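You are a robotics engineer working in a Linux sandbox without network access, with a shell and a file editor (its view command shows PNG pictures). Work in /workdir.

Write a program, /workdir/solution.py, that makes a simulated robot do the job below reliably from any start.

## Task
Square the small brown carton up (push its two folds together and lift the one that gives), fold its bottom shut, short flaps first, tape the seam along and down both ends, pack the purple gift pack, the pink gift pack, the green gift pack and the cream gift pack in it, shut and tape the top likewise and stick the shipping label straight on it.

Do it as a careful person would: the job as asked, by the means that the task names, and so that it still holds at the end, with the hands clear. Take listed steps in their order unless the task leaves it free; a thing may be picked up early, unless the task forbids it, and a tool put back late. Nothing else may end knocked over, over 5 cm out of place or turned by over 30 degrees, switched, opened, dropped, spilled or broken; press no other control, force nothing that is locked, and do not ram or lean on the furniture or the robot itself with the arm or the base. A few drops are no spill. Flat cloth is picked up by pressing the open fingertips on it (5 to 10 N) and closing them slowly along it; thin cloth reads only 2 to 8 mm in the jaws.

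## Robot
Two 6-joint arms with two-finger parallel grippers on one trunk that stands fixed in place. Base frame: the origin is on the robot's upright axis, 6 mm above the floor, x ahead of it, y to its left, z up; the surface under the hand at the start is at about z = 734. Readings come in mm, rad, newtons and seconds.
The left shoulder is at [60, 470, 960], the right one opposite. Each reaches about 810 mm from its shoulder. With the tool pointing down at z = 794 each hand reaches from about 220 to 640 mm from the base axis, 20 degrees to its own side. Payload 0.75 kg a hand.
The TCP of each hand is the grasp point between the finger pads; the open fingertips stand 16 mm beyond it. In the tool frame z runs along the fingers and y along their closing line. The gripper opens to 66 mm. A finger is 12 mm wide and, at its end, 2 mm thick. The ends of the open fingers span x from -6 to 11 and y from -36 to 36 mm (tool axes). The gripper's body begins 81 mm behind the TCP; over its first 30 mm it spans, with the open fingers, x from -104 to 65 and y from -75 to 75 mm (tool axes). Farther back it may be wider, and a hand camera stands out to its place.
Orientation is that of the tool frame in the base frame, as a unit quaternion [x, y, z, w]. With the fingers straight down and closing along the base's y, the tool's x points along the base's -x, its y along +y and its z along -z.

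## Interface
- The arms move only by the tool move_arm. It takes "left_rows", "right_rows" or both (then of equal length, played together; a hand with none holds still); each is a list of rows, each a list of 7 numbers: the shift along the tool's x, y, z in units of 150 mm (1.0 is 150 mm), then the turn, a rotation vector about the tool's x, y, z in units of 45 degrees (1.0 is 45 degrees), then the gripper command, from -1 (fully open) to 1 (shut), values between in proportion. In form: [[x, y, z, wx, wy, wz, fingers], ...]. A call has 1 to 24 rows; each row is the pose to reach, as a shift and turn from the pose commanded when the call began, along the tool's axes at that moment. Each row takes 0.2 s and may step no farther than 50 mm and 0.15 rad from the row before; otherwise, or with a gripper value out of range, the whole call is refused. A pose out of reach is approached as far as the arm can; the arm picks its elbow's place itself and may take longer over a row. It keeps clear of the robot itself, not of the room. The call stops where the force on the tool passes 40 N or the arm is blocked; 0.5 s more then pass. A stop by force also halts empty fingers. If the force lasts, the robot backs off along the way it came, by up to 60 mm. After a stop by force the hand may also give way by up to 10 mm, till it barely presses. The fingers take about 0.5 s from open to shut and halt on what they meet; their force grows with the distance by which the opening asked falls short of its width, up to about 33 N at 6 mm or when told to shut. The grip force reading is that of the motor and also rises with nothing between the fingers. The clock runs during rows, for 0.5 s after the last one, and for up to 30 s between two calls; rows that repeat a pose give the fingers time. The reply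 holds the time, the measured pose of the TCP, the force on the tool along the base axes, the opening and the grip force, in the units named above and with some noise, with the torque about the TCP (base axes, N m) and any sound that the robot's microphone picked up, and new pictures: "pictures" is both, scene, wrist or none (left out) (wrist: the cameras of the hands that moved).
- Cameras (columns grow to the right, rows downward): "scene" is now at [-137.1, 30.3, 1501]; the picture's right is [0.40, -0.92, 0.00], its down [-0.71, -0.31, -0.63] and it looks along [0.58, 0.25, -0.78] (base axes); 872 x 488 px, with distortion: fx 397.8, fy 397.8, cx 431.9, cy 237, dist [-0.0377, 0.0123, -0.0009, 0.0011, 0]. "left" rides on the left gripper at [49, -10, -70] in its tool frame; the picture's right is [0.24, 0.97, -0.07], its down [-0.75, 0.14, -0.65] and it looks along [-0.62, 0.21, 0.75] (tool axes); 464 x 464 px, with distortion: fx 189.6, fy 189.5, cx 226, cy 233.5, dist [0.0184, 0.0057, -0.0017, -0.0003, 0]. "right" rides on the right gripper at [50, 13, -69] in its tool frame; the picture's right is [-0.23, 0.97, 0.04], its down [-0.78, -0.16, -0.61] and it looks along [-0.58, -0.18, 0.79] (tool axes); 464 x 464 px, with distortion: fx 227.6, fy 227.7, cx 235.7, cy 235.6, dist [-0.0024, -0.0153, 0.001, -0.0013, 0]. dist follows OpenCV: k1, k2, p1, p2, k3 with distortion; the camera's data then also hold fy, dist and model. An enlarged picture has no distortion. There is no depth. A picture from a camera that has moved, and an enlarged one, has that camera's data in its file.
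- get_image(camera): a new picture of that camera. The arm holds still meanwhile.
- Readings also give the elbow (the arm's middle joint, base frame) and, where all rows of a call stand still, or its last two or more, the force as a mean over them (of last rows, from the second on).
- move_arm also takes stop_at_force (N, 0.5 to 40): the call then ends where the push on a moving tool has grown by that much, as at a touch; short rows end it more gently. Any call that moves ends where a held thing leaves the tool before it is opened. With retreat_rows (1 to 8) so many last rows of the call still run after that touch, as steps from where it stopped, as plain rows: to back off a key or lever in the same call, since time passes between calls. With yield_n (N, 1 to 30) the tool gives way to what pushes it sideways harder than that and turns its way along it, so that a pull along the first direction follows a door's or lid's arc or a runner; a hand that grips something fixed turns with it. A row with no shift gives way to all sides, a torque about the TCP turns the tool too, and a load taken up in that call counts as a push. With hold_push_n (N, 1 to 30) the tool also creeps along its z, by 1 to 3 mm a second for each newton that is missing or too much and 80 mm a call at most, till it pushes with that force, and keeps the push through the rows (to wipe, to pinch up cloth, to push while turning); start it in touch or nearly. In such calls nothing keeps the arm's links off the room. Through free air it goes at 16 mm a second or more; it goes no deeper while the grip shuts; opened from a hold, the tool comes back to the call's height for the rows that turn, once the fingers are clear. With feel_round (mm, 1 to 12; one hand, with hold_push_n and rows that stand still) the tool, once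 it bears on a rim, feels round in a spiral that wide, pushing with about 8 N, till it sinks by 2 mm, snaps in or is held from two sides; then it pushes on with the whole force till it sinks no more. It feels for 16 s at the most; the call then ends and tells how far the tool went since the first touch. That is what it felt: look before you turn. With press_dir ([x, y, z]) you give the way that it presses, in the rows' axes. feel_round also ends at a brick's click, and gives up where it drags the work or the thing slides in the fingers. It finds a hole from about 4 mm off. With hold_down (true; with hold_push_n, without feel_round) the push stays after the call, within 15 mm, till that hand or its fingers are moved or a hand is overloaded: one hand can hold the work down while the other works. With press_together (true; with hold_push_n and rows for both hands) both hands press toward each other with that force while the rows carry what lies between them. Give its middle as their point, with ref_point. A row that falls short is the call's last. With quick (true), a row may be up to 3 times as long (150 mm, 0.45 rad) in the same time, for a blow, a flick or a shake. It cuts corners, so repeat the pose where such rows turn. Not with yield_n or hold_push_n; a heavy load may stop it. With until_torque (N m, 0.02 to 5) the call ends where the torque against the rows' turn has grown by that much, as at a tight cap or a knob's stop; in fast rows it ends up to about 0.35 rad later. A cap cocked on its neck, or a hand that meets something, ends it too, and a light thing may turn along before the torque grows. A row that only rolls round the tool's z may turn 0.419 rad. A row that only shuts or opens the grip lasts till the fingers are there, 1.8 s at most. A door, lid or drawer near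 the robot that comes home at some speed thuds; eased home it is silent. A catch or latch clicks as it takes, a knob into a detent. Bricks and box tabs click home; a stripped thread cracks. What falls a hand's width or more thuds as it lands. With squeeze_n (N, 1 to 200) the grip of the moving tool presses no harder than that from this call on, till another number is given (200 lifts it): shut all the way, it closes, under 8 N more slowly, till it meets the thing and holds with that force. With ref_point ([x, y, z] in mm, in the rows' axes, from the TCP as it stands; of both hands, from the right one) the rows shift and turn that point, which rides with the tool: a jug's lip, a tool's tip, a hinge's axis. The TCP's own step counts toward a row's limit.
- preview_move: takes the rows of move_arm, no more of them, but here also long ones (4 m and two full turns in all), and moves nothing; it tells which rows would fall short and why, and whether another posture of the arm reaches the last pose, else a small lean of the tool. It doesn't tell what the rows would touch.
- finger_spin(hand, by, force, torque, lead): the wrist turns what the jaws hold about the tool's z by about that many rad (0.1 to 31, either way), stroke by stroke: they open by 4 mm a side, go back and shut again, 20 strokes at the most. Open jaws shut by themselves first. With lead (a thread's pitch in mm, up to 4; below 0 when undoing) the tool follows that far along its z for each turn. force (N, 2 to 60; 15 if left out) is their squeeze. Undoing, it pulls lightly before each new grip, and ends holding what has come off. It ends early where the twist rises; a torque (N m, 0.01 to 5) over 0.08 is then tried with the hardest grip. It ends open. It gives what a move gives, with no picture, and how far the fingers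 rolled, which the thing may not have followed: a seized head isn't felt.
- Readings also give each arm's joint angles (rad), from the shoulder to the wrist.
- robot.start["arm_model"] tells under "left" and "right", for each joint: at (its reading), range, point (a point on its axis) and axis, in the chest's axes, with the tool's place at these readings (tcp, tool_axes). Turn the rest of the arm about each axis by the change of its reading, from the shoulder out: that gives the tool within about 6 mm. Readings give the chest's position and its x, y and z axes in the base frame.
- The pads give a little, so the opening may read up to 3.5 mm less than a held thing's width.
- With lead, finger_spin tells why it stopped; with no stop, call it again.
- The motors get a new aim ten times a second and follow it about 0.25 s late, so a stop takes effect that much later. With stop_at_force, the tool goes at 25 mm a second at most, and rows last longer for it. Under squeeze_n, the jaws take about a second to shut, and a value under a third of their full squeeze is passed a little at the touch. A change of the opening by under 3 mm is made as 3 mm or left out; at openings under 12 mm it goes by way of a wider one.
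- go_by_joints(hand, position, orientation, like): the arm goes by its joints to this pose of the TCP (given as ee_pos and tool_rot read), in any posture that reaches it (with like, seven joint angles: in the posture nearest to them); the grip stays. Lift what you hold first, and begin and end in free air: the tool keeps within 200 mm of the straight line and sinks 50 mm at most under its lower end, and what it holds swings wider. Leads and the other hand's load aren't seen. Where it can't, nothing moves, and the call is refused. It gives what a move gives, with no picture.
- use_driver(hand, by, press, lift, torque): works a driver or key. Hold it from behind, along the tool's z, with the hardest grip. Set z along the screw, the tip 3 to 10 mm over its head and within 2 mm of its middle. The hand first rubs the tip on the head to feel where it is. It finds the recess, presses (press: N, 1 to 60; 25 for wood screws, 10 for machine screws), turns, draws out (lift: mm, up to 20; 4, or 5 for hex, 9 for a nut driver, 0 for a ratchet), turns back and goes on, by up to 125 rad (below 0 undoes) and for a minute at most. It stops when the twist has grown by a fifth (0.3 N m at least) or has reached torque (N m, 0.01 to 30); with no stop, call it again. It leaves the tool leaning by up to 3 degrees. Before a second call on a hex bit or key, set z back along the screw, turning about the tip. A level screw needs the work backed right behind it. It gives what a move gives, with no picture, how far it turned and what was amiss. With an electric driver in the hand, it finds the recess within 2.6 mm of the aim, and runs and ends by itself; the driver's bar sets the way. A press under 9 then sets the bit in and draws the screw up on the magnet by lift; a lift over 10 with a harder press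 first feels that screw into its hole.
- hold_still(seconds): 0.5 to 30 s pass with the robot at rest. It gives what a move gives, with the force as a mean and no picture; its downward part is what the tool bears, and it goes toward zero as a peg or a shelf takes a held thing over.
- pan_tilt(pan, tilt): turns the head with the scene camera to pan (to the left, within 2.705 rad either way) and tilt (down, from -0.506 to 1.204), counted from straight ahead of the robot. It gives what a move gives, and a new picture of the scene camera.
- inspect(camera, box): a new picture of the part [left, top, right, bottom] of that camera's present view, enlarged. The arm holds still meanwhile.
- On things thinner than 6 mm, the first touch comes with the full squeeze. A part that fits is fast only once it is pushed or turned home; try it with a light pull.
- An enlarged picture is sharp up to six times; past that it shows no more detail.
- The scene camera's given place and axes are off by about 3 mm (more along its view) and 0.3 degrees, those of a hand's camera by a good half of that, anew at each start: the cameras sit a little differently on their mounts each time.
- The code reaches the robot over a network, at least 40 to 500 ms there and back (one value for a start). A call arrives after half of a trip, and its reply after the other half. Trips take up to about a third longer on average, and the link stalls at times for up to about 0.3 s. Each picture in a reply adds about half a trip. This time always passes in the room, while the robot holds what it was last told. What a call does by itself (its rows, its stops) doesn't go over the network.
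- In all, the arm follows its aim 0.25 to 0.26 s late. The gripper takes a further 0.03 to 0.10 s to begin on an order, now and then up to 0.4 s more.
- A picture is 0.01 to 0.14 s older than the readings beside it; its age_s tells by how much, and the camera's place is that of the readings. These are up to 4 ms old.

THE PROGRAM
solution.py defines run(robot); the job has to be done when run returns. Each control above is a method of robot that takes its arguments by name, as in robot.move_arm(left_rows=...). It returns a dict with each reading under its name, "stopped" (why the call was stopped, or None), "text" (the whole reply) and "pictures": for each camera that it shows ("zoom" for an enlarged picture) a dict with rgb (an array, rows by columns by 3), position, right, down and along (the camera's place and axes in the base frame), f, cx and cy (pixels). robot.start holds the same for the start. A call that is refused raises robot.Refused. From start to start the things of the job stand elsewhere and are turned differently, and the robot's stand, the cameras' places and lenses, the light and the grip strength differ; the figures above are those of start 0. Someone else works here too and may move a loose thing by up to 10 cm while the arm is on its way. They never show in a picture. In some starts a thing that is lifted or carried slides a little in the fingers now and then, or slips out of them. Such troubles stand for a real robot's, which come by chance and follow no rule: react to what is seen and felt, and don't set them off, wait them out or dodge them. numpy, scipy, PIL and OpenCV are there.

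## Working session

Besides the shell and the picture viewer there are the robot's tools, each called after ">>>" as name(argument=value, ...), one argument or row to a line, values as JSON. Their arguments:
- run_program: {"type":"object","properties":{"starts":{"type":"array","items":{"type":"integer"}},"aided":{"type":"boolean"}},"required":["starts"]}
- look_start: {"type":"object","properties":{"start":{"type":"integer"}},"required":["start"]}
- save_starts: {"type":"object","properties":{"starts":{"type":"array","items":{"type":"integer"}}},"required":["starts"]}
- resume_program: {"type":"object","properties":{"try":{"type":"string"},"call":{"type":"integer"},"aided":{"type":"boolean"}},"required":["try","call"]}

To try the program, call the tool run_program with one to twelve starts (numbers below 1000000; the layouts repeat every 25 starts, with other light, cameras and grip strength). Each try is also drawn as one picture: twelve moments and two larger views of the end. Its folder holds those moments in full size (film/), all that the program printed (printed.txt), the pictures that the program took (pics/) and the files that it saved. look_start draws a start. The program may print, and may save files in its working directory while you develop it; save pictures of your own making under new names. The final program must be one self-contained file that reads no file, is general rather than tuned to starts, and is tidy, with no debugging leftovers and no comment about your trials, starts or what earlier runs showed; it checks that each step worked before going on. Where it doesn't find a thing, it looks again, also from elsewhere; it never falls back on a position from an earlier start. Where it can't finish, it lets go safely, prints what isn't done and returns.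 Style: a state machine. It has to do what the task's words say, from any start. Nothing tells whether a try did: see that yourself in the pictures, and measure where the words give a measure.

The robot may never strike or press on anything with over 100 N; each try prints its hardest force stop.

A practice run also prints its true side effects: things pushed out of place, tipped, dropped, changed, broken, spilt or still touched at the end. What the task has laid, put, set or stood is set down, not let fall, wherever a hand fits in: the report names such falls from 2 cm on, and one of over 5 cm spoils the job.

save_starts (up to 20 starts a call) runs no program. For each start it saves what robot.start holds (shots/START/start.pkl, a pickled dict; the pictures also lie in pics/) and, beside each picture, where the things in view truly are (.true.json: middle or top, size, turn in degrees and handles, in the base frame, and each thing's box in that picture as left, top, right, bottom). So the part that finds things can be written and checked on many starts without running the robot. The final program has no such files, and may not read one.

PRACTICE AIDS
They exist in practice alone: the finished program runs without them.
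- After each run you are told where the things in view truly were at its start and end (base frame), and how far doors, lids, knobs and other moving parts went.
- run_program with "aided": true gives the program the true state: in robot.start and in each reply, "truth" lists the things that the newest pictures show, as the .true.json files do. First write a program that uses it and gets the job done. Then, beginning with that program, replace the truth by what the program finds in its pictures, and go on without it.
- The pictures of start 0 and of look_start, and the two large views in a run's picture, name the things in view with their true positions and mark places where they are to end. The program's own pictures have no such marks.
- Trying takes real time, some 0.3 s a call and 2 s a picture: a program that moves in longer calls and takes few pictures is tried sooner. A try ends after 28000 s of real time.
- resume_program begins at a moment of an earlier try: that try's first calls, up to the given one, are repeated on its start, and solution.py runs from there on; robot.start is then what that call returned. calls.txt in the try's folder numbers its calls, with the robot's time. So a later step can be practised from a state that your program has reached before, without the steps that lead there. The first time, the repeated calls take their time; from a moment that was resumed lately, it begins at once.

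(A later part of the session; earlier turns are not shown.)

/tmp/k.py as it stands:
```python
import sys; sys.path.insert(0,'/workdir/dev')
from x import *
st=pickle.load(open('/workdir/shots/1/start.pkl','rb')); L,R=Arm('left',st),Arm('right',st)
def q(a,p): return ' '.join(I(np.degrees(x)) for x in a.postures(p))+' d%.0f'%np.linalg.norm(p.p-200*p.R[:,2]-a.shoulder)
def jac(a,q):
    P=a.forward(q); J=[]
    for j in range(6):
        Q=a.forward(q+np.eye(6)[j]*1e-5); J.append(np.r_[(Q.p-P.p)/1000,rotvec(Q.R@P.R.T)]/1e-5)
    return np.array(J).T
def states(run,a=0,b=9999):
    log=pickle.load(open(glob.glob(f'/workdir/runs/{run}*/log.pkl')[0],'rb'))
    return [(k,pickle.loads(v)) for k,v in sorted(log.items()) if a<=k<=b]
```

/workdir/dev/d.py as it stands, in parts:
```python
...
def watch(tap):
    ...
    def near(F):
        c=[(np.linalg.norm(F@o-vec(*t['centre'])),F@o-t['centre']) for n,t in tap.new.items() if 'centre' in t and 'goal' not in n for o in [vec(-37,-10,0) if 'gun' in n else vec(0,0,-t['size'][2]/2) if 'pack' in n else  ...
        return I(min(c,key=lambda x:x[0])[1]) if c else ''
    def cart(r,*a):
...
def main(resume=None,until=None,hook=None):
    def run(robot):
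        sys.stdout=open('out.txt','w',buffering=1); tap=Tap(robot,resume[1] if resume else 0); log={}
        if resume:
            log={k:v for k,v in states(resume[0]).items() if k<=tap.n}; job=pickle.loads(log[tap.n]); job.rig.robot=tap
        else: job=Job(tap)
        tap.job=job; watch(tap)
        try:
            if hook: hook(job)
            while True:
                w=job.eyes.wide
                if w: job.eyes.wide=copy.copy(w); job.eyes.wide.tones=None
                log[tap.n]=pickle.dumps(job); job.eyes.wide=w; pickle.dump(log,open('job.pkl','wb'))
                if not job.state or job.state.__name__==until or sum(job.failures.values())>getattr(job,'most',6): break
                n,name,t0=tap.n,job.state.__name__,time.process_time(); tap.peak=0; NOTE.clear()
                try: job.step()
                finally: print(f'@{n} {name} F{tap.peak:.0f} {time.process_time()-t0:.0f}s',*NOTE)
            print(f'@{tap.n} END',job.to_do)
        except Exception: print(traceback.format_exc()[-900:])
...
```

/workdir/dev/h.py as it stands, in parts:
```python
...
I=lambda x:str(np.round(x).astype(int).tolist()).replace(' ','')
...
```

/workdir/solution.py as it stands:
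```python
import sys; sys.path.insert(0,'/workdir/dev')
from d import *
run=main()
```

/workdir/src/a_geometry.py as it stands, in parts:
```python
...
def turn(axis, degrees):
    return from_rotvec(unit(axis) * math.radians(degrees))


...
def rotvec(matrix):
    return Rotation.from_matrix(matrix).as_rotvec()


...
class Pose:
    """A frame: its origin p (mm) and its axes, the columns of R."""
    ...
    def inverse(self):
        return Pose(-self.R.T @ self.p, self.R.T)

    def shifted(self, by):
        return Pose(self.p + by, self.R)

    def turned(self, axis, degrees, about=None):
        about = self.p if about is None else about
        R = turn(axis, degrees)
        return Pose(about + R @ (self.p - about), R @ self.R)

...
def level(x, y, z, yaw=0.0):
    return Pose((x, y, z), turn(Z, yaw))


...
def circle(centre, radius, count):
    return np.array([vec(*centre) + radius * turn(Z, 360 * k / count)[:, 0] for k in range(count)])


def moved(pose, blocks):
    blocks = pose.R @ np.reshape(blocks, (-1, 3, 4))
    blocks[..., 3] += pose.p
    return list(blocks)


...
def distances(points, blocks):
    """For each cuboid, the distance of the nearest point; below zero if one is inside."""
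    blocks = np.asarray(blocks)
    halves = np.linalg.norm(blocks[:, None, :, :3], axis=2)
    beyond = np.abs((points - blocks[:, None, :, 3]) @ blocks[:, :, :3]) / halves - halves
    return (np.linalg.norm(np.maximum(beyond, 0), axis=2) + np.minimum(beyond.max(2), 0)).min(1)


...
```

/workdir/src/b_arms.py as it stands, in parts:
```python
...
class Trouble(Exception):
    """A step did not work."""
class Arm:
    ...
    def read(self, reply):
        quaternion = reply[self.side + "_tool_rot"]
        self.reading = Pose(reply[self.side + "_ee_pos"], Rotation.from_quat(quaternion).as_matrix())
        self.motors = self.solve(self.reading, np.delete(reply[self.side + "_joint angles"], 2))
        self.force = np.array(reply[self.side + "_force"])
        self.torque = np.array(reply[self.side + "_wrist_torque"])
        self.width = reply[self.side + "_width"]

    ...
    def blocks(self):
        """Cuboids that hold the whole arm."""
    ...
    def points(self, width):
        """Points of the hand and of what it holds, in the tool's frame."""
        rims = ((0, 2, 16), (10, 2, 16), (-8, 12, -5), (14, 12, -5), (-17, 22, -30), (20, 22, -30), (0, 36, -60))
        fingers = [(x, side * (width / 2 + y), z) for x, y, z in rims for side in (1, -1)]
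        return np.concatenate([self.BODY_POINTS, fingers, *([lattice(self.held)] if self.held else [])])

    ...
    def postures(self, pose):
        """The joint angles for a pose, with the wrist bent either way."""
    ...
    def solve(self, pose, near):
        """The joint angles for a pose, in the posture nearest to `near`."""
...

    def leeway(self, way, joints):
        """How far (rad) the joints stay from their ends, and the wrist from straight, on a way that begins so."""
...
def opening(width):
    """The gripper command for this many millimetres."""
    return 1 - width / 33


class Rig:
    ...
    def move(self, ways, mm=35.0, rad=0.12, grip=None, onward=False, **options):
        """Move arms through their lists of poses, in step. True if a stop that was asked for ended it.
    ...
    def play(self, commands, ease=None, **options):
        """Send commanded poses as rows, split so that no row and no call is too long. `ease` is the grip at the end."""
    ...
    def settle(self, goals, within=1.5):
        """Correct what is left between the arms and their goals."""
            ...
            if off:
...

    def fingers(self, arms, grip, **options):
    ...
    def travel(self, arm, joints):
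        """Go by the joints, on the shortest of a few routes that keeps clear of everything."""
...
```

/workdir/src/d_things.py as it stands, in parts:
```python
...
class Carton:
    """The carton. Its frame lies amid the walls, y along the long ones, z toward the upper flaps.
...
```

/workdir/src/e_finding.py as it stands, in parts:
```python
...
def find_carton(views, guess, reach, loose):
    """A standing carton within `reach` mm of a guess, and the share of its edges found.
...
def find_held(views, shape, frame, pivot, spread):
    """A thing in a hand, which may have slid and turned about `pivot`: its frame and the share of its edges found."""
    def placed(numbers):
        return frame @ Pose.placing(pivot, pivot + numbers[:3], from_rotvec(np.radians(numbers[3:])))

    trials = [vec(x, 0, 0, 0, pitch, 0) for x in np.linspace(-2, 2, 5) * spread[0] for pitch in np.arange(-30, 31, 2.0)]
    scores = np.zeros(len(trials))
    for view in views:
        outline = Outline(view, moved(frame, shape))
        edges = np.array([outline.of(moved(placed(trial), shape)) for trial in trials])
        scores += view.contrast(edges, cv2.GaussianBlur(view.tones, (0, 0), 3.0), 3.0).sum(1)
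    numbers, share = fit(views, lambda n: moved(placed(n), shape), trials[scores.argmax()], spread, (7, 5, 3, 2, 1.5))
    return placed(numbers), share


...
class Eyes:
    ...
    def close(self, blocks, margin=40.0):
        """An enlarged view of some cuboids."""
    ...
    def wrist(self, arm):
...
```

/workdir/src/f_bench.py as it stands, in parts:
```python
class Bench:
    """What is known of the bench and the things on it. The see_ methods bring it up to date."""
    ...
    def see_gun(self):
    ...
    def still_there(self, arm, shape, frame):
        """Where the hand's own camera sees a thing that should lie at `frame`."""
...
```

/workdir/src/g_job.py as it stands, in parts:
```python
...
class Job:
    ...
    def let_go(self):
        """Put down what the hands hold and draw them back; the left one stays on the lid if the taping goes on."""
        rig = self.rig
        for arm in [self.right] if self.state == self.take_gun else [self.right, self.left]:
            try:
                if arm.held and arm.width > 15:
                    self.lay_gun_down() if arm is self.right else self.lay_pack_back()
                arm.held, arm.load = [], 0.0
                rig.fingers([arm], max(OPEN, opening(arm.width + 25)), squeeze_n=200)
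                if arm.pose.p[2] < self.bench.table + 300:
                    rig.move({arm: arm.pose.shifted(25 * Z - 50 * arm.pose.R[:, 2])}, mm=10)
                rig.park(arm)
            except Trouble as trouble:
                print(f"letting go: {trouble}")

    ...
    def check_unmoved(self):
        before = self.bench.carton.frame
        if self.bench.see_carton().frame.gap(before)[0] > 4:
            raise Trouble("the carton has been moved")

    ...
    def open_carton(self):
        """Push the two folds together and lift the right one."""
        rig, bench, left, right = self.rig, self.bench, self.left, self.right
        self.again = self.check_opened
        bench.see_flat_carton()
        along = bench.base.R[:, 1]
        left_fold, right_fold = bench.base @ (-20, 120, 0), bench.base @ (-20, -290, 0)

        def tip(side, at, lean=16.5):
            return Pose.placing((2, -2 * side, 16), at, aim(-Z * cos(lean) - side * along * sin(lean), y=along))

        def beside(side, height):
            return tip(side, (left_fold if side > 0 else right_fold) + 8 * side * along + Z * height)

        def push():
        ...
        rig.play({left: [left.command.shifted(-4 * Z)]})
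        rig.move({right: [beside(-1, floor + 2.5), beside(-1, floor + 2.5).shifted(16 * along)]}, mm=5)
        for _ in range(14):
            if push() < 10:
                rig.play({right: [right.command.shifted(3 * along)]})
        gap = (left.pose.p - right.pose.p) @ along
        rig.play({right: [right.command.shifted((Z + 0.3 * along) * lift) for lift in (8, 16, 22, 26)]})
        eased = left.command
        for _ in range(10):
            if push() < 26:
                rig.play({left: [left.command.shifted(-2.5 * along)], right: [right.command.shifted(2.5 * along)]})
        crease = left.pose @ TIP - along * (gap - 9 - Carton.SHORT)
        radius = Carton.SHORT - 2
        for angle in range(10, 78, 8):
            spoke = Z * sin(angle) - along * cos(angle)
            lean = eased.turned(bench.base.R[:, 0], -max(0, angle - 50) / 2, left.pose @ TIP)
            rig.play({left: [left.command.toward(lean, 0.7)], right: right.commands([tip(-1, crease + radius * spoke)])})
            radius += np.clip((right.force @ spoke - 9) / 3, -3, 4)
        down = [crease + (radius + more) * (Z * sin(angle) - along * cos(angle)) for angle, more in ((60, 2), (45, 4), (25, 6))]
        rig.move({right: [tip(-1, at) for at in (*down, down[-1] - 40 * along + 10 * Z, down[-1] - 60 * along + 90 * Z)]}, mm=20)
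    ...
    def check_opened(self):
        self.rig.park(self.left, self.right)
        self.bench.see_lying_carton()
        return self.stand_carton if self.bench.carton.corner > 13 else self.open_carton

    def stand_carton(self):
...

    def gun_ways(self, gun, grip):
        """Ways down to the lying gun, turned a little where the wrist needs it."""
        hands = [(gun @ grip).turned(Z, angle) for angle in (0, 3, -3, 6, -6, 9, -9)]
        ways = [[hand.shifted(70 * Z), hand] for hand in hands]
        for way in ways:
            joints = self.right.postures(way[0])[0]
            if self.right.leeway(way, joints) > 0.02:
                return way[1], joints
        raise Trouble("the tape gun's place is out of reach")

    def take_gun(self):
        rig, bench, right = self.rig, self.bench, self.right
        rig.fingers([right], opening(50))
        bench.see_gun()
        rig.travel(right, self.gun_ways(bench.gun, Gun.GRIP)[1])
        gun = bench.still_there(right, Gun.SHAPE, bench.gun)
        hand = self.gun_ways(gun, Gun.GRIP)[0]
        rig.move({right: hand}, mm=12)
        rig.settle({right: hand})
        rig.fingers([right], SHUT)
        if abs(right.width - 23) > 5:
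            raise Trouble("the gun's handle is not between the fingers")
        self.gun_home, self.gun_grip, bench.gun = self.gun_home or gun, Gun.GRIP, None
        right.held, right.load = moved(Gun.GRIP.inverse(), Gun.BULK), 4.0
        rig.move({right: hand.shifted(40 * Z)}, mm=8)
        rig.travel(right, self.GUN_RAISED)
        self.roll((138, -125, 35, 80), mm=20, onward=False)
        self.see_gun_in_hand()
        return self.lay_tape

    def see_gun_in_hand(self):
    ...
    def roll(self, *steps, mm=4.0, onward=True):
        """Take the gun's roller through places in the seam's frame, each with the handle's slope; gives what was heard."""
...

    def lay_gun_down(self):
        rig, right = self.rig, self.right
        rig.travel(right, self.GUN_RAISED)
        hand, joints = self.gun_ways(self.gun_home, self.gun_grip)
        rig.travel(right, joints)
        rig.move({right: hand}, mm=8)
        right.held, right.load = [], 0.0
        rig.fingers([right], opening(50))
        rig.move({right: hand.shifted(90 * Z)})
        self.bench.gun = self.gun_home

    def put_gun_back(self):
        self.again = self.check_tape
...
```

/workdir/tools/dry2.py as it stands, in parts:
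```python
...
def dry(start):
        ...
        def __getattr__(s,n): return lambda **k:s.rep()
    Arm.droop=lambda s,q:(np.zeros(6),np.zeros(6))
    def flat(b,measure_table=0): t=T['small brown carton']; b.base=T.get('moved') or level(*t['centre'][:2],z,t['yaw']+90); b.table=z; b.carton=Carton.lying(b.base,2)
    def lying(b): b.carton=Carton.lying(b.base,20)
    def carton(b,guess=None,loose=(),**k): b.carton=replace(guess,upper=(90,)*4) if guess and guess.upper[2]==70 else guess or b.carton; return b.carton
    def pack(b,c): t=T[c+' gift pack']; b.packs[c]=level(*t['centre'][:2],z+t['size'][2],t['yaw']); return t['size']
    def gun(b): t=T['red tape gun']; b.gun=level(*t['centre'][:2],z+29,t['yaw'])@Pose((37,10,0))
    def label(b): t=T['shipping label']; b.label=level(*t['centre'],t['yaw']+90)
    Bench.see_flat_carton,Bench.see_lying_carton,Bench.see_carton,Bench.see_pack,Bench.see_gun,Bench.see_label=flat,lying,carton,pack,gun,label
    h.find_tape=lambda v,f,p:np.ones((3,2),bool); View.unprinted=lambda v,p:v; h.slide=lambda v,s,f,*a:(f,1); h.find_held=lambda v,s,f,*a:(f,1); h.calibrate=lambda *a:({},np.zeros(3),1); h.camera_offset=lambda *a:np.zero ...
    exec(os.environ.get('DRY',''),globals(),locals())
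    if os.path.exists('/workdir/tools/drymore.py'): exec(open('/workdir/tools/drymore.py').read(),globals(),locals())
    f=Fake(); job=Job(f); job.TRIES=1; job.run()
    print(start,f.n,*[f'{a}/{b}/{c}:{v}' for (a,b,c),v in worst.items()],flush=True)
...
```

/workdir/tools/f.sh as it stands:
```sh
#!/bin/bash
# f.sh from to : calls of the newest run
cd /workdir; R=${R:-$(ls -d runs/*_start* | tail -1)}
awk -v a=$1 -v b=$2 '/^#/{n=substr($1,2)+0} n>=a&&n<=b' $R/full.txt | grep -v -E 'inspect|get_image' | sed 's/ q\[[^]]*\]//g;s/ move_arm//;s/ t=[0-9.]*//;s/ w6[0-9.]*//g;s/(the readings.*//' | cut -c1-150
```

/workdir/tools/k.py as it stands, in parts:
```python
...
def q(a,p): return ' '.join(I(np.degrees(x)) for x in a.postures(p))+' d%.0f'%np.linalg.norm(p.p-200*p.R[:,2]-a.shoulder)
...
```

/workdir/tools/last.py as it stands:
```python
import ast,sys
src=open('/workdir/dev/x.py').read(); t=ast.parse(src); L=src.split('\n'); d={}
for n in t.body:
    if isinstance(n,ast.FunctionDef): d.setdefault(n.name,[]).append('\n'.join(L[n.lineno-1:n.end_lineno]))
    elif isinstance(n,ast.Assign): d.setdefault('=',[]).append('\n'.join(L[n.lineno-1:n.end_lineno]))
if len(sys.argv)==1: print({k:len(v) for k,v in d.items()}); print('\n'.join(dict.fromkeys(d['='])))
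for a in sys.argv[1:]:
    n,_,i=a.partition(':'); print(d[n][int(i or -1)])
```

>>> run_program(
  starts=[1,4],
  aided=true,
)

```text
start 1: the program ran to its end; ended at 440 s after 208 calls; force stops 0; side effects: none; picture: runs/086_start1/film.png
truly, at the start (base frame, mm): small brown carton middle [378.0, 60.0, 737.0], turned -99.0 degrees; purple gift pack middle [364.0, 347.0, 752.0], turned -127.0 degrees; small brown carton inside top [334.0, 67.0, 824.0], turned -99.0 degrees; pink gift pack middle [479.0, 327.0, 752.0], turned -82.0 degrees; green gift pack middle [597.0, 325.0, 752.0], turned -115.0 degrees; cream gift pack middle [710.0, 328.0, 752.0], turned -96.0 degrees; shipping label middle [672.0, -265.0, 811.0], turned -93.0 degrees; small brown carton back wall middle [352.0, -108.0, 747.0], turned to 178.0 degrees (shut 90.0, open 0.0); small brown carton back bottom flap middle [260.0, -94.0, 747.0], turned to 0.0 degrees (shut 90.0, open 0.0); small brown carton back top flap middle [445.0, -122.0, 747.0], turned to 0.0 degrees (shut 90.0, open 0.0); small brown carton left wall middle [383.0, 95.0, 744.0], turned to 2.0 degrees (shut 90.0, open 0.0); small brown carton front bottom flap middle [285.0, 74.0, 737.0], turned to 0.0 degrees (shut 90.0, open 0.0); small brown carton front top flap middle [471.0, 46.0, 737.0], turned to 0.0 degrees (shut 90.0, open 0.0); small brown carton left bottom flap middle [294.0, 108.0, 744.0], turned to 0.0 degrees (shut 90.0, open 0.0); small brown carton left top flap middle [472.0, 81.0, 744.0], turned to 0.0 degrees (shut 90.0, open 0.0); red tape gun middle [443.0, -438.0, 765.0], turned 4.0 degrees
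truly, at the end (base frame, mm): small brown carton middle [362.0, -85.0, 872.0], turned -28.0 degrees; purple gift pack middle [364.0, 347.0, 752.0], turned -127.0 degrees; small brown carton inside top [403.0, -8.0, 917.0], turned -28.0 degrees; pink gift pack middle [479.0, 327.0, 752.0], turned -82.0 degrees; green gift pack middle [597.0, 325.0, 752.0], turned -115.0 degrees; cream gift pack middle [710.0, 328.0, 752.0], turned -96.0 degrees; shipping label middle [672.0, -265.0, 811.0], turned -93.0 degrees; red tape gun middle [443.0, -438.0, 765.0], turned 4.0 degrees; small brown carton front bottom flap middle [378.0, -54.0, 948.0], turned to 53.4 degrees (shut 90.0, open 0.0)
truly, parts that move: small brown carton back wall turns from 90 (shut) to 0 (open) degrees: 178 at the start, 75.3 to 178 on the way, 92.3 at the end; small brown carton back bottom flap turns from 90 (shut) to 0 (open) degrees: 0 at the start, -3 to 89.6 on the way, 53.2 at the end; small brown carton back top flap turns from 90 (shut) to 0 (open) degrees: 0 at the start, -2 to 2.2 on the way, 2.2 at the end; small brown carton left wall turns from 90 (shut) to 0 (open) degrees: 2 at the start, 2 to 104.7 on the way, 87.7 at the end; small brown carton front bottom flap turns from 90 (shut) to 0 (open) degrees: 0 at the start, -2.7 to 90.3 on the way, 53.4 at the end; small brown carton front top flap turns from 90 (shut) to 0 (open) degrees: 0 at the start, 0 to 4.4 on the way, 3.2 at the end; small brown carton left bottom flap turns from 90 (shut) to 0 (open) degrees: 0 at the start, -2.3 to 162.6 on the way, 90 at the end; small brown carton left top flap turns from 90 (shut) to 0 (open) degrees: 0 at the start, 0 to 0 on the way, 0 at the end

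start 4: the program ran to its end; ended at 462 s after 262 calls; force stops 5, the hardest at 40 N; side effects: order gun is still touched; picture: runs/086_start4/film.png
truly, at the start (base frame, mm): small brown carton middle [349.0, 58.0, 746.0], turned -74.0 degrees; purple gift pack middle [294.0, 342.0, 760.0], turned -81.0 degrees; small brown carton inside top [306.0, 46.0, 833.0], turned -74.0 degrees; pink gift pack middle [384.0, 307.0, 760.0], turned -93.0 degrees; green gift pack middle [513.0, 172.0, 760.0], turned -79.0 degrees; cream gift pack middle [592.0, 333.0, 760.0], turned -57.0 degrees; shipping label middle [596.0, -272.0, 819.0], turned -73.0 degrees; small brown carton front bottom flap middle [259.0, 32.0, 746.0], turned to 0.0 degrees (shut 90.0, open 0.0); small brown carton left bottom flap middle [253.0, 67.0, 753.0], turned to 0.0 degrees (shut 90.0, open 0.0); small brown carton back bottom flap middle [306.0, -131.0, 756.0], turned to 0.0 degrees (shut 90.0, open 0.0); small brown carton left wall middle [339.0, 92.0, 753.0], turned to 2.0 degrees (shut 90.0, open 0.0); small brown carton back wall middle [396.0, -105.0, 756.0], turned to 178.0 degrees (shut 90.0, open 0.0); small brown carton front top flap middle [439.0, 84.0, 746.0], turned to 0.0 degrees (shut 90.0, open 0.0); small brown carton left top flap middle [425.0, 117.0, 753.0], turned to 0.0 degrees (shut 90.0, open 0.0); small brown carton back top flap middle [486.0, -79.0, 756.0], turned to 0.0 degrees (shut 90.0, open 0.0); red tape gun middle [354.0, -353.0, 773.0], turned 61.0 degrees
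truly, at the end (base frame, mm): small brown carton middle [358.0, -101.0, 881.0], turned -26.0 degrees; purple gift pack middle [294.0, 342.0, 760.0], turned -81.0 degrees; small brown carton inside top [396.0, -24.0, 925.0], turned -26.0 degrees; pink gift pack middle [384.0, 307.0, 760.0], turned -93.0 degrees; green gift pack middle [518.0, 173.0, 760.0], turned -80.0 degrees; cream gift pack middle [592.0, 333.0, 760.0], turned -57.0 degrees; shipping label middle [596.0, -272.0, 819.0], turned -73.0 degrees; red tape gun middle [637.0, -327.0, 950.0], turned -147.0 degrees; label feeder middle [621.0, -264.0, 782.0], turned -73.0 degrees; roll of parcel tape middle [767.0, -330.0, 767.0], turned -113.0 degrees; small brown carton right wall middle [508.0, -79.0, 881.0], turned to 88.2 degrees (shut 90.0, open 0.0); small brown carton right bottom flap middle [470.0, -58.0, 927.0], turned to 90.0 degrees (shut 90.0, open 0.0); small brown carton right top flap middle [508.0, -79.0, 791.0], turned to -0.0 degrees (shut 90.0, open 0.0); bundle of greyboard middle [716.0, -570.0, 772.0], turned -93.0 degrees; small brown carton front bottom flap middle [377.0, -63.0, 931.0], turned to 90.2 degrees (shut 90.0, open 0.0); small brown carton back bottom flap middle [420.0, 13.0, 931.0], turned to 90.3 degrees (shut 90.0, open 0.0)
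truly, parts that move: small brown carton front bottom flap turns from 90 (shut) to 0 (open) degrees: 0 at the start, -4.8 to 90.3 on the way, 90.2 at the end; small brown carton left bottom flap turns from 90 (shut) to 0 (open) degrees: 0 at the start, -2.1 to 161.9 on the way, 90 at the end; small brown carton back bottom flap turns from 90 (shut) to 0 (open) degrees: 0 at the start, -5.3 to 90.3 on the way, 90.3 at the end; small brown carton left wall turns from 90 (shut) to 0 (open) degrees: 2 at the start, 2 to 98.1 on the way, 88.2 at the end; small brown carton back wall turns from 90 (shut) to 0 (open) degrees: 178 at the start, 81.9 to 178 on the way, 91.8 at the end; small brown carton front top flap turns from 90 (shut) to 0 (open) degrees: 0 at the start, 0 to 3.6 on the way, 3.1 at the end; small brown carton left top flap turns from 90 (shut) to 0 (open) degrees: 0 at the start, 0 to 0 on the way, 0 at the end; small brown carton back top flap turns from 90 (shut) to 0 (open) degrees: 0 at the start, -1.8 to 0.9 on the way, 0.2 at the end
```

```bash
cd /workdir && python3 tools/s.py 2
```

```text
== 086_start1
  @19 calibrate_arms F7 #39cal0.63[-2,-1,0]
  @54 open_carton F35
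  @85 check_opened F4 #88Ly0.63 th18[1,0,-1]
     #156 L438 !! right hand out of reach: row 2 (row 2: joint 6 at its end (1 is at the shoulder); short by 9.0 mm and 0.035 rad)
  take_gun: the gun's handle is not between the fingers
  @149 take_gun F17 #151g0.74 #152S0.78[-188,-161,-46] #155S0.84[2,-5,0]
  take_gun: the gun's handle is not between the fingers
  @163 take_gun F18 #165g0.74 #166S0.78[-188,-161,-46] #169S0.90[2,-5,0]
  take_gun: the gun's handle is not between the fingers
  @177 take_gun F17 #179g0.74 #180S0.79[-188,-161,-46] #183S0.91[2,-5,0]
  take_gun: the gun's handle is not between the fingers
  @191 take_gun F17 #193g0.74 #194S0.79[-188,-161,-46] #197S0.91[2,-5,0]
  @208 END ['shut and tape its bottom', 'pack the purple gift pack', 'pack the pink gift pack', 'pack the green gift pack', 'pack the cream gift pack', 'shut and tape its top', 'stick the label on']
  low f0.46 p0.34 g0.74 S0.61 l0.67 cal0.63 Ly0.63 C0.62
== 086_start4
  @19 calibrate_arms F7 #39cal0.72[0,3,1]
     #74 L205 !! stopped in row 1 (left hand): the force on the tool passed its limit at 40 N 
  open_carton: stopped in row 1 (left hand): the force on the tool passed its limit at 40 N
  @54 open_carton F36 #55f0.37 #60S0.58[-1,2,-1]
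  @80 check_opened F0 #81Ly0.61 th2[-1,2,-1]
     #101 L205 !! stopped in row 1 (left hand): the force on the tool passed its limit at 40 N 
  open_carton: stopped in row 1 (left hand): the force on the tool passed its limit at 40 N
  @81 open_carton F34 #82f0.37 #87S0.61[-1,2,-1]
  @107 check_opened F0 #108Ly0.62 th2[-1,2,-1]
  @108 open_carton F37
  @139 check_opened F5 #142Ly0.65 th18[-2,2,-1]
  @149 check_standing F5 #151C0.37th15 ERR [7,-32,1] yaw1.1 th0.2 [-6,-1,-2,0]
  @203 take_gun F17 #218H0.80[1,1,1][-1,23,-2]rollerErr[-3,-1,0]
     #222 L461 !! right hand out of reach: row 4 (row 4: joint 4 at its end (1 is at the shoulder); short by 7.0 mm and 0.035 rad)
     #223 L461 !! right hand out of reach: row 4 (row 4: joint 4 at its end (1 is at the shoulder); short by 6.0 mm and 0.017 rad)
     #230 L461 !! right hand out of reach: row 8 (row 8: joint 4 at its end (1 is at the shoulder); short by 6.0 mm and 0.017 rad)
     #231 L461 !! right hand out of reach: row 4 (row 4: joint 4 at its end (1 is at the shoulder); short by 7.0 mm and 0.017 rad)
     #232 L461 !! right hand out of reach: row 4 (row 4: joint 4 at its end (1 is at the shoulder); short by 6.0 mm and 0.017 rad)
     #240 L488 !! right hand out of reach: row 3 (row 3: the arm is stretched; short by 5.0 mm and 0.017 rad)
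  put_gun_back: the robot refused: it found no way there; nothing moved
     #242 L488 !! right hand out of reach: row 2 (row 2: the arm is stretched; short by 40.0 mm and 0.105 rad)
  letting go: a pose was out of reach
  @239 put_gun_back F17
  check_tape: the right hand does not reach there
     #248 L488 !! right hand out of reach: row 1 (row 1: the arm is stretched; short by 16.0 mm and 0.122 rad)
  letting go: a pose was out of reach
  @245 check_tape F8 #246C0.63[90,90,88,90] #247T..........................<===### #247T.....
  check_tape: the right hand does not reach there
     #252 L488 !! right hand out of reach: row 1 (row 1: the arm is stretched; short by 9.0 mm and 0.122 rad)
     #253 L488 !! stopped in row 4 (right hand): the force on the tool passed its limit at 40 N 
  letting go: stopped in row 4 (right hand): the force on the tool passed its limit at 40 N
  @249 check_tape F16 #250C0.62[90,90,87,90] #251T..........................<===### #251T.....
  check_tape: the right hand does not reach there
     #257 L488 !! stopped in row 4 (right hand): the force on the tool passed its limit at 40 N 
  letting go: stopped in row 4 (right hand): the force on the tool passed its limit at 40 N
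  @254 check_tape F15 #255C0.62[90,90,87,90] #256T..........................<===### #256T.....
  check_tape: the long flaps have come up
     #260 L488 !! stopped in row 4 (right hand): the force on the tool passed its limit at 40 N 
  letting go: stopped in row 4 (right hand): the force on the tool passed its limit at 40 N
  @258 check_tape F14 #259C0.45[90,88,88,26] ERR [0,2,0] yaw-0.0 th0.0 [0,-2,-2,-64]
  @261 END ['shut and tape its bottom', 'pack the purple gift pack', 'pack the pink gift pack', 'pack the green gift pack', 'pack the cream gift pack', 'shut and tape its top', 'stick the label on']
  low f0.33 p0.18 g0.78 S0.56 l0.68 cal0.72 Ly0.61 C0.37 H0.80
```

```bash
cd /workdir && sed -i 's/sed .s\/ q\\\[\[^]\]\*\\\]\/\/g;/sed "${Q:-s\/ q\\[[^]]*\\]\/\/g}" | sed '"'"'/' tools/f.sh; cat tools/f.sh | tail -1; R=runs/086_start1 Q=' ' tools/f.sh 154 161; R=runs/085_start1 Q=' ' tools/f.sh 167 175;  tools/f.sh 62 74; tools/f.sh 122 137; Q=' ' tools/f.sh 207 223
```

```text
awk -v a=$1 -v b=$2 '/^#/{n=substr($1,2)+0} n>=a&&n<=b' $R/full.txt | grep -v -E 'inspect|get_image' | sed "${Q:-s/ q\[[^]]*\]//g}" | sed 's/ move_arm//;s/ t=[0-9.]*//;s/ w6[0-9.]*//g;s/(the readings.*//' | cut -c1-150
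#154 L435 r p[410,-457,844] F[2,-1,3] w50.0 q[2,11,121,1,46,-175]
#156 L438 r p[411,-458,836] F[0,-1,2] w50.0 q[2,12,121,0,43,-177]
   !! ['right hand out of reach, approached as far as the arm can: row 2 (row 2: joint 6 at its end (1 is at the shoulder); short by 9.0 mm and 0.035 
#157 L439 r p[410,-457,835] F[1,0,3] w50.0 q[2,12,122,1,43,-177]
#158 L439 r p[409,-456,835] F[1,1,2] w50.0 q[2,12,122,0,43,-176]
#159 L440 r p[409,-456,835] F[-1,0,3] w0.0 q[2,12,122,0,43,-177]
#160 L48 r p[409,-456,833] F[-1,0,2] w25.2 q[2,12,122,0,43,-177]
#161 L50 r p[410,-451,972] F[0,0,-5] w25.2 q[3,-2,109,0,68,-165]
#167 L433 r p[408,-455,845] F[1,0,2] w50.0 q[2,11,121,1,45,-175]
#169 L436 r p[406,-462,776] F[0,0,4] w50.0 q[1,21,124,1,33,-177]
#170 L437 r p[404,-462,772] F[-4,0,2] w50.0 q[1,22,123,0,33,-175]
#171 L437 r p[404,-462,772] F[-4,0,2] w50.0 q[1,22,123,0,33,-175]
#172 L438 r p[404,-462,772] F[-1,1,1] w21.8 q[1,22,123,0,33,-176]
#173 L442 r p[402,-461,812] F[-1,0,-9] w21.8 q[1,15,123,0,41,-176]
#174 L443 r p[529,-406,1016] F[6,2,-5] w21.8 q[8,-3,128,1,-11,-54]
#175 L443 r p[518,-390,1123] F[7,1,-4] w21.8 q[10,-10,130,1,-30,-10]
#62 L192 l p[326,222,761] F[-2,1,6] w0.0
   !! ["stopped in row 10 (left hand): the force on the tool changed by as much as was asked; the commanded pose now lies on the row's line, as far al
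#63 L192 r p[383,-205,758] F[0,-1,2] w0.0
   !! ["stopped in row 11 (right hand): the force on the tool changed by as much as was asked; the commanded pose now lies on the row's line, as far a
#64 L195 l p[327,221,762] F[-1,2,5] w0.0
#65 L196 r p[379,-196,764] F[-4,-7,3] w0.0
#66 L199 r p[380,-196,764] F[-4,-9,3] w0.0
#67 L199 r p[381,-195,764] F[-5,-13,6] w0.0
#68 L199 r p[382,-195,764] F[-5,-15,7] w0.0
#69 L201 r p[376,-194,771] F[2,-14,-5] w0.0
#70 L205 l p[328,223,761] F[-4,11,16] w0.0 r p[378,-194,772] F[0,-16,-4] w0.0
#71 L205 l p[328,223,761] F[-5,15,16] w0.0 r p[378,-194,772] F[2,-19,-4] w0.0
#72 L205 l p[328,223,761] F[-9,19,18] w0.0 r p[378,-194,772] F[0,-22,-3] w0.0
#73 L205 l p[328,223,761] F[-11,25,23] w0.0 r p[380,-193,773] F[0,-24,-1] w0.0
#74 L205 l p[328,223,761] F[-2,2,9] w0.0 r p[381,-194,774] F[-1,-1,0] w0.0
   !! ['stopped in row 1 (left hand): the force on the tool passed its limit at 40 N 
#122 L199 r p[401,-220,762] F[-4,-14,4] w0.0
#123 L201 r p[396,-219,771] F[1,-15,-4] w0.0
#124 L205 l p[333,197,761] F[-4,13,14] w0.0 r p[397,-219,771] F[2,-17,-4] w0.0
#125 L205 l p[333,197,761] F[-9,16,14] w0.0 r p[399,-218,773] F[2,-19,-3] w0.0
#126 L205 l p[333,197,761] F[-10,21,16] w0.0 r p[399,-218,773] F[2,-22,-2] w0.0
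#127 L205 l p[333,197,761] F[-12,26,21] w0.0 r p[401,-218,774] F[1,-23,-2] w0.0
#128 L205 l p[334,197,761] F[-12,28,22] w0.0 r p[402,-217,775] F[1,-26,0] w0.0
#129 L211 l p[334,195,762] F[0,7,4] w0.0 r p[408,-217,792] F[6,-2,-4] w0.0
#130 L211 l p[334,195,761] F[1,7,14] w0.0 r p[405,-216,813] F[1,-7,-3] w0.0
#131 L211 l p[334,195,761] F[0,6,14] w0.0 r p[409,-211,835] F[2,-11,-3] w0.0
#132 L211 l p[334,195,761] F[0,4,12] w0.0 r p[401,-190,858] F[1,-4,-2] w0.0
#133 L211 l p[334,195,761] F[2,4,10] w0.0 r p[401,-182,867] F[1,-8,0] w0.0
#134 L211 l p[334,195,761] F[2,5,11] w0.0 r p[400,-165,886] F[0,-11,5] w0.0
#135 L211 l p[334,196,761] F[1,5,13] w0.0 r p[396,-144,902] F[0,-10,7] w0.0
#136 L211 l p[334,197,761] F[0,2,5] w0.0 r p[389,-121,915] F[-3,-8,1] w0.0
#137 L211 l p[334,197,761] F[-2,1,3] w0.0 r p[386,-99,921] F[-3,-8,2] w0.0
#207 L435 r p[350,-409,869] F[1,-1,3] w49.9 q[11,0,130,2,48,122]
#208 L435 r p[348,-405,852] F[1,1,2] w49.9 q[12,2,132,2,44,132]
#210 L438 r p[348,-405,782] F[2,0,2] w49.9 q[12,14,134,3,29,131]
#211 L439 r p[346,-406,779] F[1,1,2] w49.9 q[11,14,135,3,29,131]
#212 L439 r p[346,-406,779] F[-1,0,2] w49.9 q[11,14,135,4,29,131]
#213 L440 r p[345,-407,779] F[-3,-1,2] w21.8 q[12,14,135,3,29,131]
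#214 L445 r p[343,-407,818] F[0,1,-9] w21.8 q[11,7,134,2,37,132]
#215 L446 r p[517,-389,1065] F[1,0,-8] w21.8 q[10,-8,131,0,-21,11]
#216 L446 r p[516,-389,1123] F[2,0,-8] w21.8 q[10,-11,130,0,-31,-9]
#217 L461 r p[459,-203,1160] F[-7,-2,-4] w21.8 q[16,-4,113,-75,-50,56]
#219 L461 r p[558,-108,1072] F[1,0,-1] w21.8 q[26,21,81,-116,-35,99]
#220 L461 r p[520,-94,1109] F[5,-1,-9] w21.8 q[31,14,84,-124,-32,107]
   !! ['heard: rip, rip']
#221 L461 r p[436,-49,1123] F[7,6,-2] w21.8 q[47,5,97,-160,-9,128]
   !! ['heard: rip']
#222 L461 r p[428,-45,1120] F[5,6,0] w21.8 q[49,4,99,-172,-6,137]
   !! ['right hand out of reach, approached as far as the arm can: row 4 (row 4: joint 4 at its end (1 is at the shoulder); short by 7.0 mm and 0.035 
#223 L461 r p[421,-41,1120] F[6,6,-3] w21.8 q[50,4,100,-172,-6,138]
   !! ['right hand out of reach, approached as far as the arm can: row 4 (row 4: joint 4 at its end (1 is at the shoulder); short by 6.0 mm and 0.017 
```

```bash
cd /workdir && cat > /tmp/t.py <<'E'
exec(open('tools/k.py').read())
guns={0:(396,-294,60),1:(443,-438,10),101:(443,-438,-4),3:(481,-341,18),4:(354,-353,61),6:(370,-389,68),7:(421,-283,38),9:(435,-340,10),10:(430,-260,-1),11:(392,-271,-13)}
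C=Carton(level(395,-25,738+137,65),90,(90,)*4).blocks()+[Bench.PLATFORM]
under=np.concatenate([circle((0,0,-27),54,16),circle(Gun.ROLLER-27*Z,12.5,8)])
for k,g in guns.items():
    G=level(*g[:2],738+29,g[2])@Pose((37,10,0)); o=[]
    for b in(-90,-60,-30,0,30,60,90):
        d=turn(Z,b)[:,0]; piv=max(under,key=lambda p:p@d)
        way=[G@Gun.GRIP.turned(np.cross(Z,d),a,piv) for a in(0,15,30,45)]; way.append(way[-1].shifted(60*Z))
        q0=R.postures(way[0])[0]; q=q0
        for w in way: q=R.solve(w,q)
        cl=min(distances(w@R.points(22),C).min() for w in way)
        o.append(f'{b}:{R.leeway(way,q0):.2f}/{cl:.0f}{I(np.degrees(q[3:]))}')
    print(k,I(np.degrees(q0[5])),*o)
E
python3 /tmp/t.py
```

```text
0 139 -90:0.43/132[25,95,118] -60:0.12/117[12,119,136] -30:-0.12/69[-4,132,143] 0:0.06/8[-19,122,151] 30:0.02/20[-30,99,169] 60:-0.42/65[-43,75,192] 90:-1.05/46[-63,51,219]
1 170 -90:0.08/116[38,77,127] -60:0.08/116[24,104,151] -30:0.00/116[12,125,166] 0:-0.08/116[-5,130,173] 30:-0.22/116[-19,113,184] 60:-0.56/101[-31,93,202] 90:-1.03/101[-45,71,226]
101 -173 -90:-1.10/103[46,68,-230] -60:-0.57/112[30,95,-203] -30:-0.23/112[18,118,-184] 0:-0.06/112[4,129,-175] 30:0.03/112[-12,118,-166] 60:0.03/112[-25,101,-151] 90:0.03/84[-38,80,-130]
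3 176 -90:-0.02/141[41,77,134] -60:-0.02/141[28,108,159] -30:-0.31/141[21,143,180] 0:-0.36/125[-3,146,176] 30:-0.22/57[-20,128,181] 60:-0.49/32[-31,101,199] 90:-0.92/37[-43,76,221]
4 129 -90:0.35/91[20,92,110] -60:0.26/91[7,111,128] -30:0.13/91[-7,118,139] 0:0.27/70[-20,110,152] 30:-0.03/90[-31,91,171] 60:-0.52/52[-44,70,195] 90:-1.24/9[-67,49,222]
6 115 -90:0.39/112[14,98,105] -60:0.20/112[1,114,119] -30:0.15/112[-14,117,130] 0:0.36/96[-25,105,144] 30:0.06/112[-36,84,165] 60:-0.48/61[-52,62,189] 90:-1.35/21[-82,36,218]
7 164 -90:0.18/115[36,83,128] -60:0.18/115[23,110,151] -30:-0.17/88[11,135,164] 0:-0.23/27[-10,138,166] 30:-0.14/4[-22,114,179] 60:-0.48/14[-34,91,198] 90:-0.97/62[-48,68,222]
9 -172 -90:-1.07/108[46,68,-228] -60:-0.54/108[30,96,-202] -30:-0.22/108[19,120,-183] 0:-0.13/108[4,133,-174] 30:0.04/53[-12,121,-167] 60:0.04/26[-25,102,-152] 90:0.04/37[-38,81,-131]
10 -147 -90:-1.06/68[63,52,-223] -60:-0.38/68[40,82,-191] -30:0.04/68[29,110,-168] 0:-0.12/50[19,133,-152] 30:-0.16/-1[0,134,-149] 60:0.12/-1[-17,119,-142] 90:0.44/-2[-29,98,-125]
11 -131 -90:-1.29/35[78,43,-227] -60:-0.41/61[45,72,-189] -30:0.07/61[32,97,-166] 0:0.17/61[21,116,-148] 30:0.07/12[7,121,-138] 60:0.16/-1[-8,116,-129] 90:0.41/-2[-22,102,-115]
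```

```bash
cd /workdir && R=runs/086_start1 tools/f.sh 62 78 | grep -v '!!'; python3 tools/last.py squeeze
```

```text
#62 L192 l p[374,216,752] F[-1,0,6] w0.0
#63 L192 r p[363,-213,747] F[1,1,4] w0.0
#64 L195 l p[374,216,753] F[-5,4,9] w0.0
#65 L196 r p[363,-204,753] F[-6,-8,3] w0.0
#66 L199 r p[364,-204,753] F[-6,-10,7] w0.0
#67 L199 r p[365,-203,753] F[-6,-14,8] w0.0
#68 L199 r p[366,-202,754] F[-8,-18,12] w0.0
#69 L201 r p[360,-202,759] F[-1,-12,-5] w0.0
#70 L205 l p[375,217,752] F[-6,10,11] w0.0 r p[360,-202,760] F[-1,-14,-4] w0.0
#71 L205 l p[375,218,752] F[-7,12,14] w0.0 r p[361,-202,760] F[-1,-18,-2] w0.0
#72 L205 l p[375,217,752] F[-10,17,14] w0.0 r p[362,-201,761] F[-3,-23,-2] w0.0
#73 L205 l p[375,217,752] F[-12,23,18] w0.0 r p[364,-201,762] F[-3,-26,-1] w0.0
#74 L205 l p[376,218,752] F[-13,26,19] w0.0 r p[365,-201,762] F[-5,-29,-1] w0.0
#75 L211 l p[376,218,752] F[-3,14,21] w0.0 r p[372,-201,783] F[5,0,-4] w0.0
#76 L211 l p[375,218,752] F[-2,8,14] w0.0 r p[371,-199,803] F[0,-7,-4] w0.0
#77 L211 l p[375,218,752] F[-2,6,16] w0.0 r p[373,-191,824] F[1,-9,-4] w0.0
#78 L211 l p[375,218,752] F[-2,7,16] w0.0 r p[372,-176,845] F[0,-8,-2] w0.0
def squeeze(s,tl=18,tr=12,probe=True):
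    L,R=s.left,s.right
    t,_=state(s); c=vec(*t['centre']); c[2]=735.6; u=-turn(Z,t['yaw'])@X; v=np.cross(u,Z)
    c=c-v*20; A=c+120*u; C=c-290*u
    def PL(p,t=tl): return Pose.placing((2,-2,16),p,aim(-Z*cos(t)-u*sin(t),y=u))
    def PR(p,t=tr): return Pose.placing((2,2,16),p,aim(-Z*cos(t)+u*sin(t),y=u))
    pl=A+u*8; pr=C-u*8
    s.move({L:[PL(pl+Z*70),PL(pl+Z*12)],R:[PR(pr+Z*70),PR(pr+Z*12)]},grip=SHUT)
    s.touch(L,-Z*30); s.touch(R,-Z*30)
    pl=L.pose@(2,-2,16); zr=(R.pose@(2,2,16))[2]
    s.play({L:[L.command.shifted(-Z*4)]})
    pr[2]=zr+2.5
    s.move({R:[PR(pr),PR(pr+u*16)]},mm=5)
    for k in range(14):
        P=(L.force-R.force)@u/2
        if P>10: break
        s.play({R:[R.command.shifted(u*3)]})
    h=(R.pose@(2,2,16))[2]-zr; o=[]; C0=R.pose@(2,2,16); l0=L.command
    A=A+u*((L.pose@(2,-2,16)-A)@u); B=A-240*u
    s.play({R:[R.command.shifted(Z*z+u*z*.3) for z in (8,16,22,26)]})
    for k in range(10):
        P=(L.force-R.force)@u/2; t,th=state(s); o.append(f"P{P:.0f}:{th:.0f}/t{t['tilt']}")
        if th>3.5 or P>28: break
        if not s.play({L:[L.command.shifted(-u*2.5)],R:[R.command.shifted(u*2.5)]}): break
    print((tl,tr),'z %.1f %.1f'%(pl[2],zr),'hl %.1f hr %.1f'%((L.pose@(2,-2,16))[2]-pl[2],h),*o)
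    if probe or th<3.5:
        s.move({R:R.pose.shifted(-Z*12-u*5)},mm=5); s.move({L:[PL(pl+Z*5),PL(pl+Z*70)],R:[PR(pr),PR(pr+Z*70)]},mm=15); return False
    e=lambda th:-u*cos(th)+Z*sin(th)
    B=C0+170*u; r=169
    for t in (10,18,27,36,45,54,63):
        s.play({R:R.commands([PR(B+r*e(t))]),L:[L.command.toward(l0,.5)]}); f=R.force@e(t); r+=np.clip((f-9)/3,-3,4); print(t,'%.0f %.0f'%(f,r),end=' | ')
    s.snap(B+Z*60); top=B+r*e(56)
    s.move({R:[PR(B+(r-d)*e(t),17) for t,d in ((74,4),(86,14),(99,22))],L:[PL(pl-Z*3,tl+k) for k in (2,5,8)]},mm=15); s.show(); s.snap(B+Z*60)
    s.move({R:[PR(B+155*e(75)),PR(B+165*e(55)),PR(B+170*e(40)),PR(B+174*e(25)),PR(B+175*e(25)-u*40+Z*10),PR(B+175*e(25)-u*50+Z*80)]},mm=20); s.move({L:[L.pose.shifted(Z*100+u*30),L.pose.shifted(Z*300+u*100)]}); s.snap(B+Z*60)
    return state(s)[1]>22
```

```bash
cd /workdir && python3 - <<'E'
import sys; sys.path.insert(0,'tools'); from ed import *
sub('g','''        for _ in range(10):
            if push() < 26:
                rig.play({left: [left.command.shifted(-2.5 * along)], right: [right.command.shifted(2.5 * along)]})
''','''        for _ in range(3 + 2 * tries):
            if push() < 18 + 6 * tries:
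                aside = left.force - (left.force @ along) * along - 10 * Z
                rig.play({left: [left.command.shifted(0.3 * aside - 2.5 * along)], right: [right.command.shifted(2.5 * along + Z)]})
''',"        along = bench.base.R[:, 1]\n","        along, tries = bench.base.R[:, 1], self.failures[\"check_opened\", len(self.to_do)]\n",
'''        return self.stand_carton if self.bench.carton.corner > 13 else self.open_carton
''','''        self.again = self.open_carton
        if self.bench.carton.corner < 12:
            raise Trouble("the carton has not opened")
        return self.stand_carton
''',"        self.bench.see_carton()\n        return self.square_carton","        self.bench.see_carton(reach=64)\n        return self.square_carton")
fn('f','see_carton','''
    def see_carton(self, guess=None, loose=(), reach=24):
        guess = guess or self.carton
        carton, share = find_carton([self.eyes.close(guess.blocks(), reach)], guess, reach, loose)
        if share < 0.5:
            farther = find_carton([self.eyes.close(guess.blocks(), 120)], guess, 120, loose)
            carton, share = max((carton, share), farther, key=lambda found: found[1])
        if share < 0.4:
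            raise Trouble("the carton does not look as it should")
        self.carton = carton
        return carton
''')
fn('g','gun_ways','''
    def gun_way(self, gun, height, joints=None):
        """A way down to the lying gun, turned a little where the wrist needs it, and the joints at its beginning."""
        for angle, spare in itertools.product((0, 3, -3, 6, -6, 9, -9, 12, -12), [0.04 if joints is None else 0.0]):
            hand = (gun @ Gun.GRIP).turned(Z, angle)
            way = [hand.shifted(height * Z), hand]
            start = self.right.postures(way[0])[0] if joints is None else self.right.solve(way[0], joints)
            if self.right.leeway(way, start) > spare:
                return way, start
        raise Trouble("the tape gun's place is out of reach")
'''.replace('''for angle, spare in itertools.product((0, 3, -3, 6, -6, 9, -9, 12, -12), [0.04 if joints is None else 0.0]):''','for angle in (0, 3, -3, 6, -6, 9, -9, 12, -12):').replace('> spare','> 0.02'))
fn('g','take_gun','''
    def take_gun(self):
        rig, bench, right = self.rig, self.bench, self.right
        rig.fingers([right], opening(50))
        bench.see_gun()
        rig.travel(right, self.gun_way(bench.gun, 70)[1])
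        gun = bench.still_there(right, Gun.SHAPE, bench.gun)
        (above, hand), _ = self.gun_way(gun, 110, right.joints)
        rig.move({right: hand}, mm=12)
        rig.settle({right: hand})
        rig.fingers([right], SHUT)
        if abs(right.width - 23) > 5:
            raise Trouble("the gun's handle is not between the fingers")
        self.gun_home, self.gun_grip, bench.gun = self.gun_home or gun, Gun.GRIP, None
        right.held = [solid for droop in (0, 28) for solid in moved(Gun.GRIP.turned(Y, -droop).inverse(), Gun.BULK)]
        right.load = 4.0
        rig.move({right: above}, mm=12)
        rig.travel(right, self.GUN_RAISED)
        return self.straighten_gun
''')
fn('g','see_gun_in_hand','''
    def straighten_gun(self):
        """Where the gun's weight has turned it in the fingers, turn it back against the carton's side."""
        self.again = self.take_gun
        self.roll((70, -240, 10, 80), mm=20, onward=False)
        if self.see_gun_in_hand() > 5:
            self.gun_grip = Gun.GRIP
            self.roll((70, -230, -25, 85), (70, -106, -25, 85), (100, -140, -10, 85), mm=8)
        self.roll((138, -135, 35, 80), mm=15)
        if abs(self.see_gun_in_hand()) > 12:
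            raise Trouble("the tape gun sits askew in the hand")
        return self.lay_tape

    def see_gun_in_hand(self):
        """Measure how the hand holds the gun; gives the degrees by which it has drooped."""
        right = self.right
        gun, share = find_held([self.eyes.wrist(right)], Gun.SHAPE, right.pose @ Gun.GRIP.inverse(), Gun.GRIP @ (0, 0, 5), (4, 1, 4, 2, 10, 5))
        if share < 0.4:
            raise Trouble("the tape gun does not sit in the hand")
        self.gun_grip = gun.inverse() @ right.pose
        return math.degrees(rotvec(Gun.GRIP.R @ self.gun_grip.R.T)[1])
''')
fn('g','lay_gun_down','''
    def lay_gun_down(self):
        rig, right = self.rig, self.right
        rig.travel(right, self.GUN_RAISED)
        (above, hand), joints = self.gun_way(self.gun_home, 120)
        rig.travel(right, joints)
        rig.move({right: hand}, mm=8)
        right.held, right.load = [], 0.0
        rig.fingers([right], opening(50))
        rig.move({right: above})
        self.bench.gun = self.gun_home
''')
sub('e',"np.arange(-30, 31, 2.0)","np.arange(-30, 45, 2.0)")
sub('dev/d.py',"return I(min(c,key=lambda x:x[0])[1]) if c else ''","c=[x for x in c if x[0]<60]\n        return I(min(c,key=lambda x:x[0])[1]) if c else ''","print(f'@{tap.n} END',job.to_do)","print(f'@{tap.n} END',job.to_do[:1])")
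E
cat > tools/go.sh <<'E'
#!/bin/bash
# go.sh "main args" ["extra code"]
printf "import sys; sys.path.insert(0,'/workdir/dev')\nfrom d import *\n%s\nrun=main(%s)\n" "$2" "$1" > /workdir/solution.py
E
chmod +x tools/go.sh; python3 tools/dry2.py 1 10;  tools/go.sh "resume=('086_start4',54)" ; echo ok
```

```text
1 344 at/[380,90,0]/:20 at/[395,-25,65]/:44
10 349 at/[380,110,0]/:15 at/[395,-15,65]/:13
ok
```

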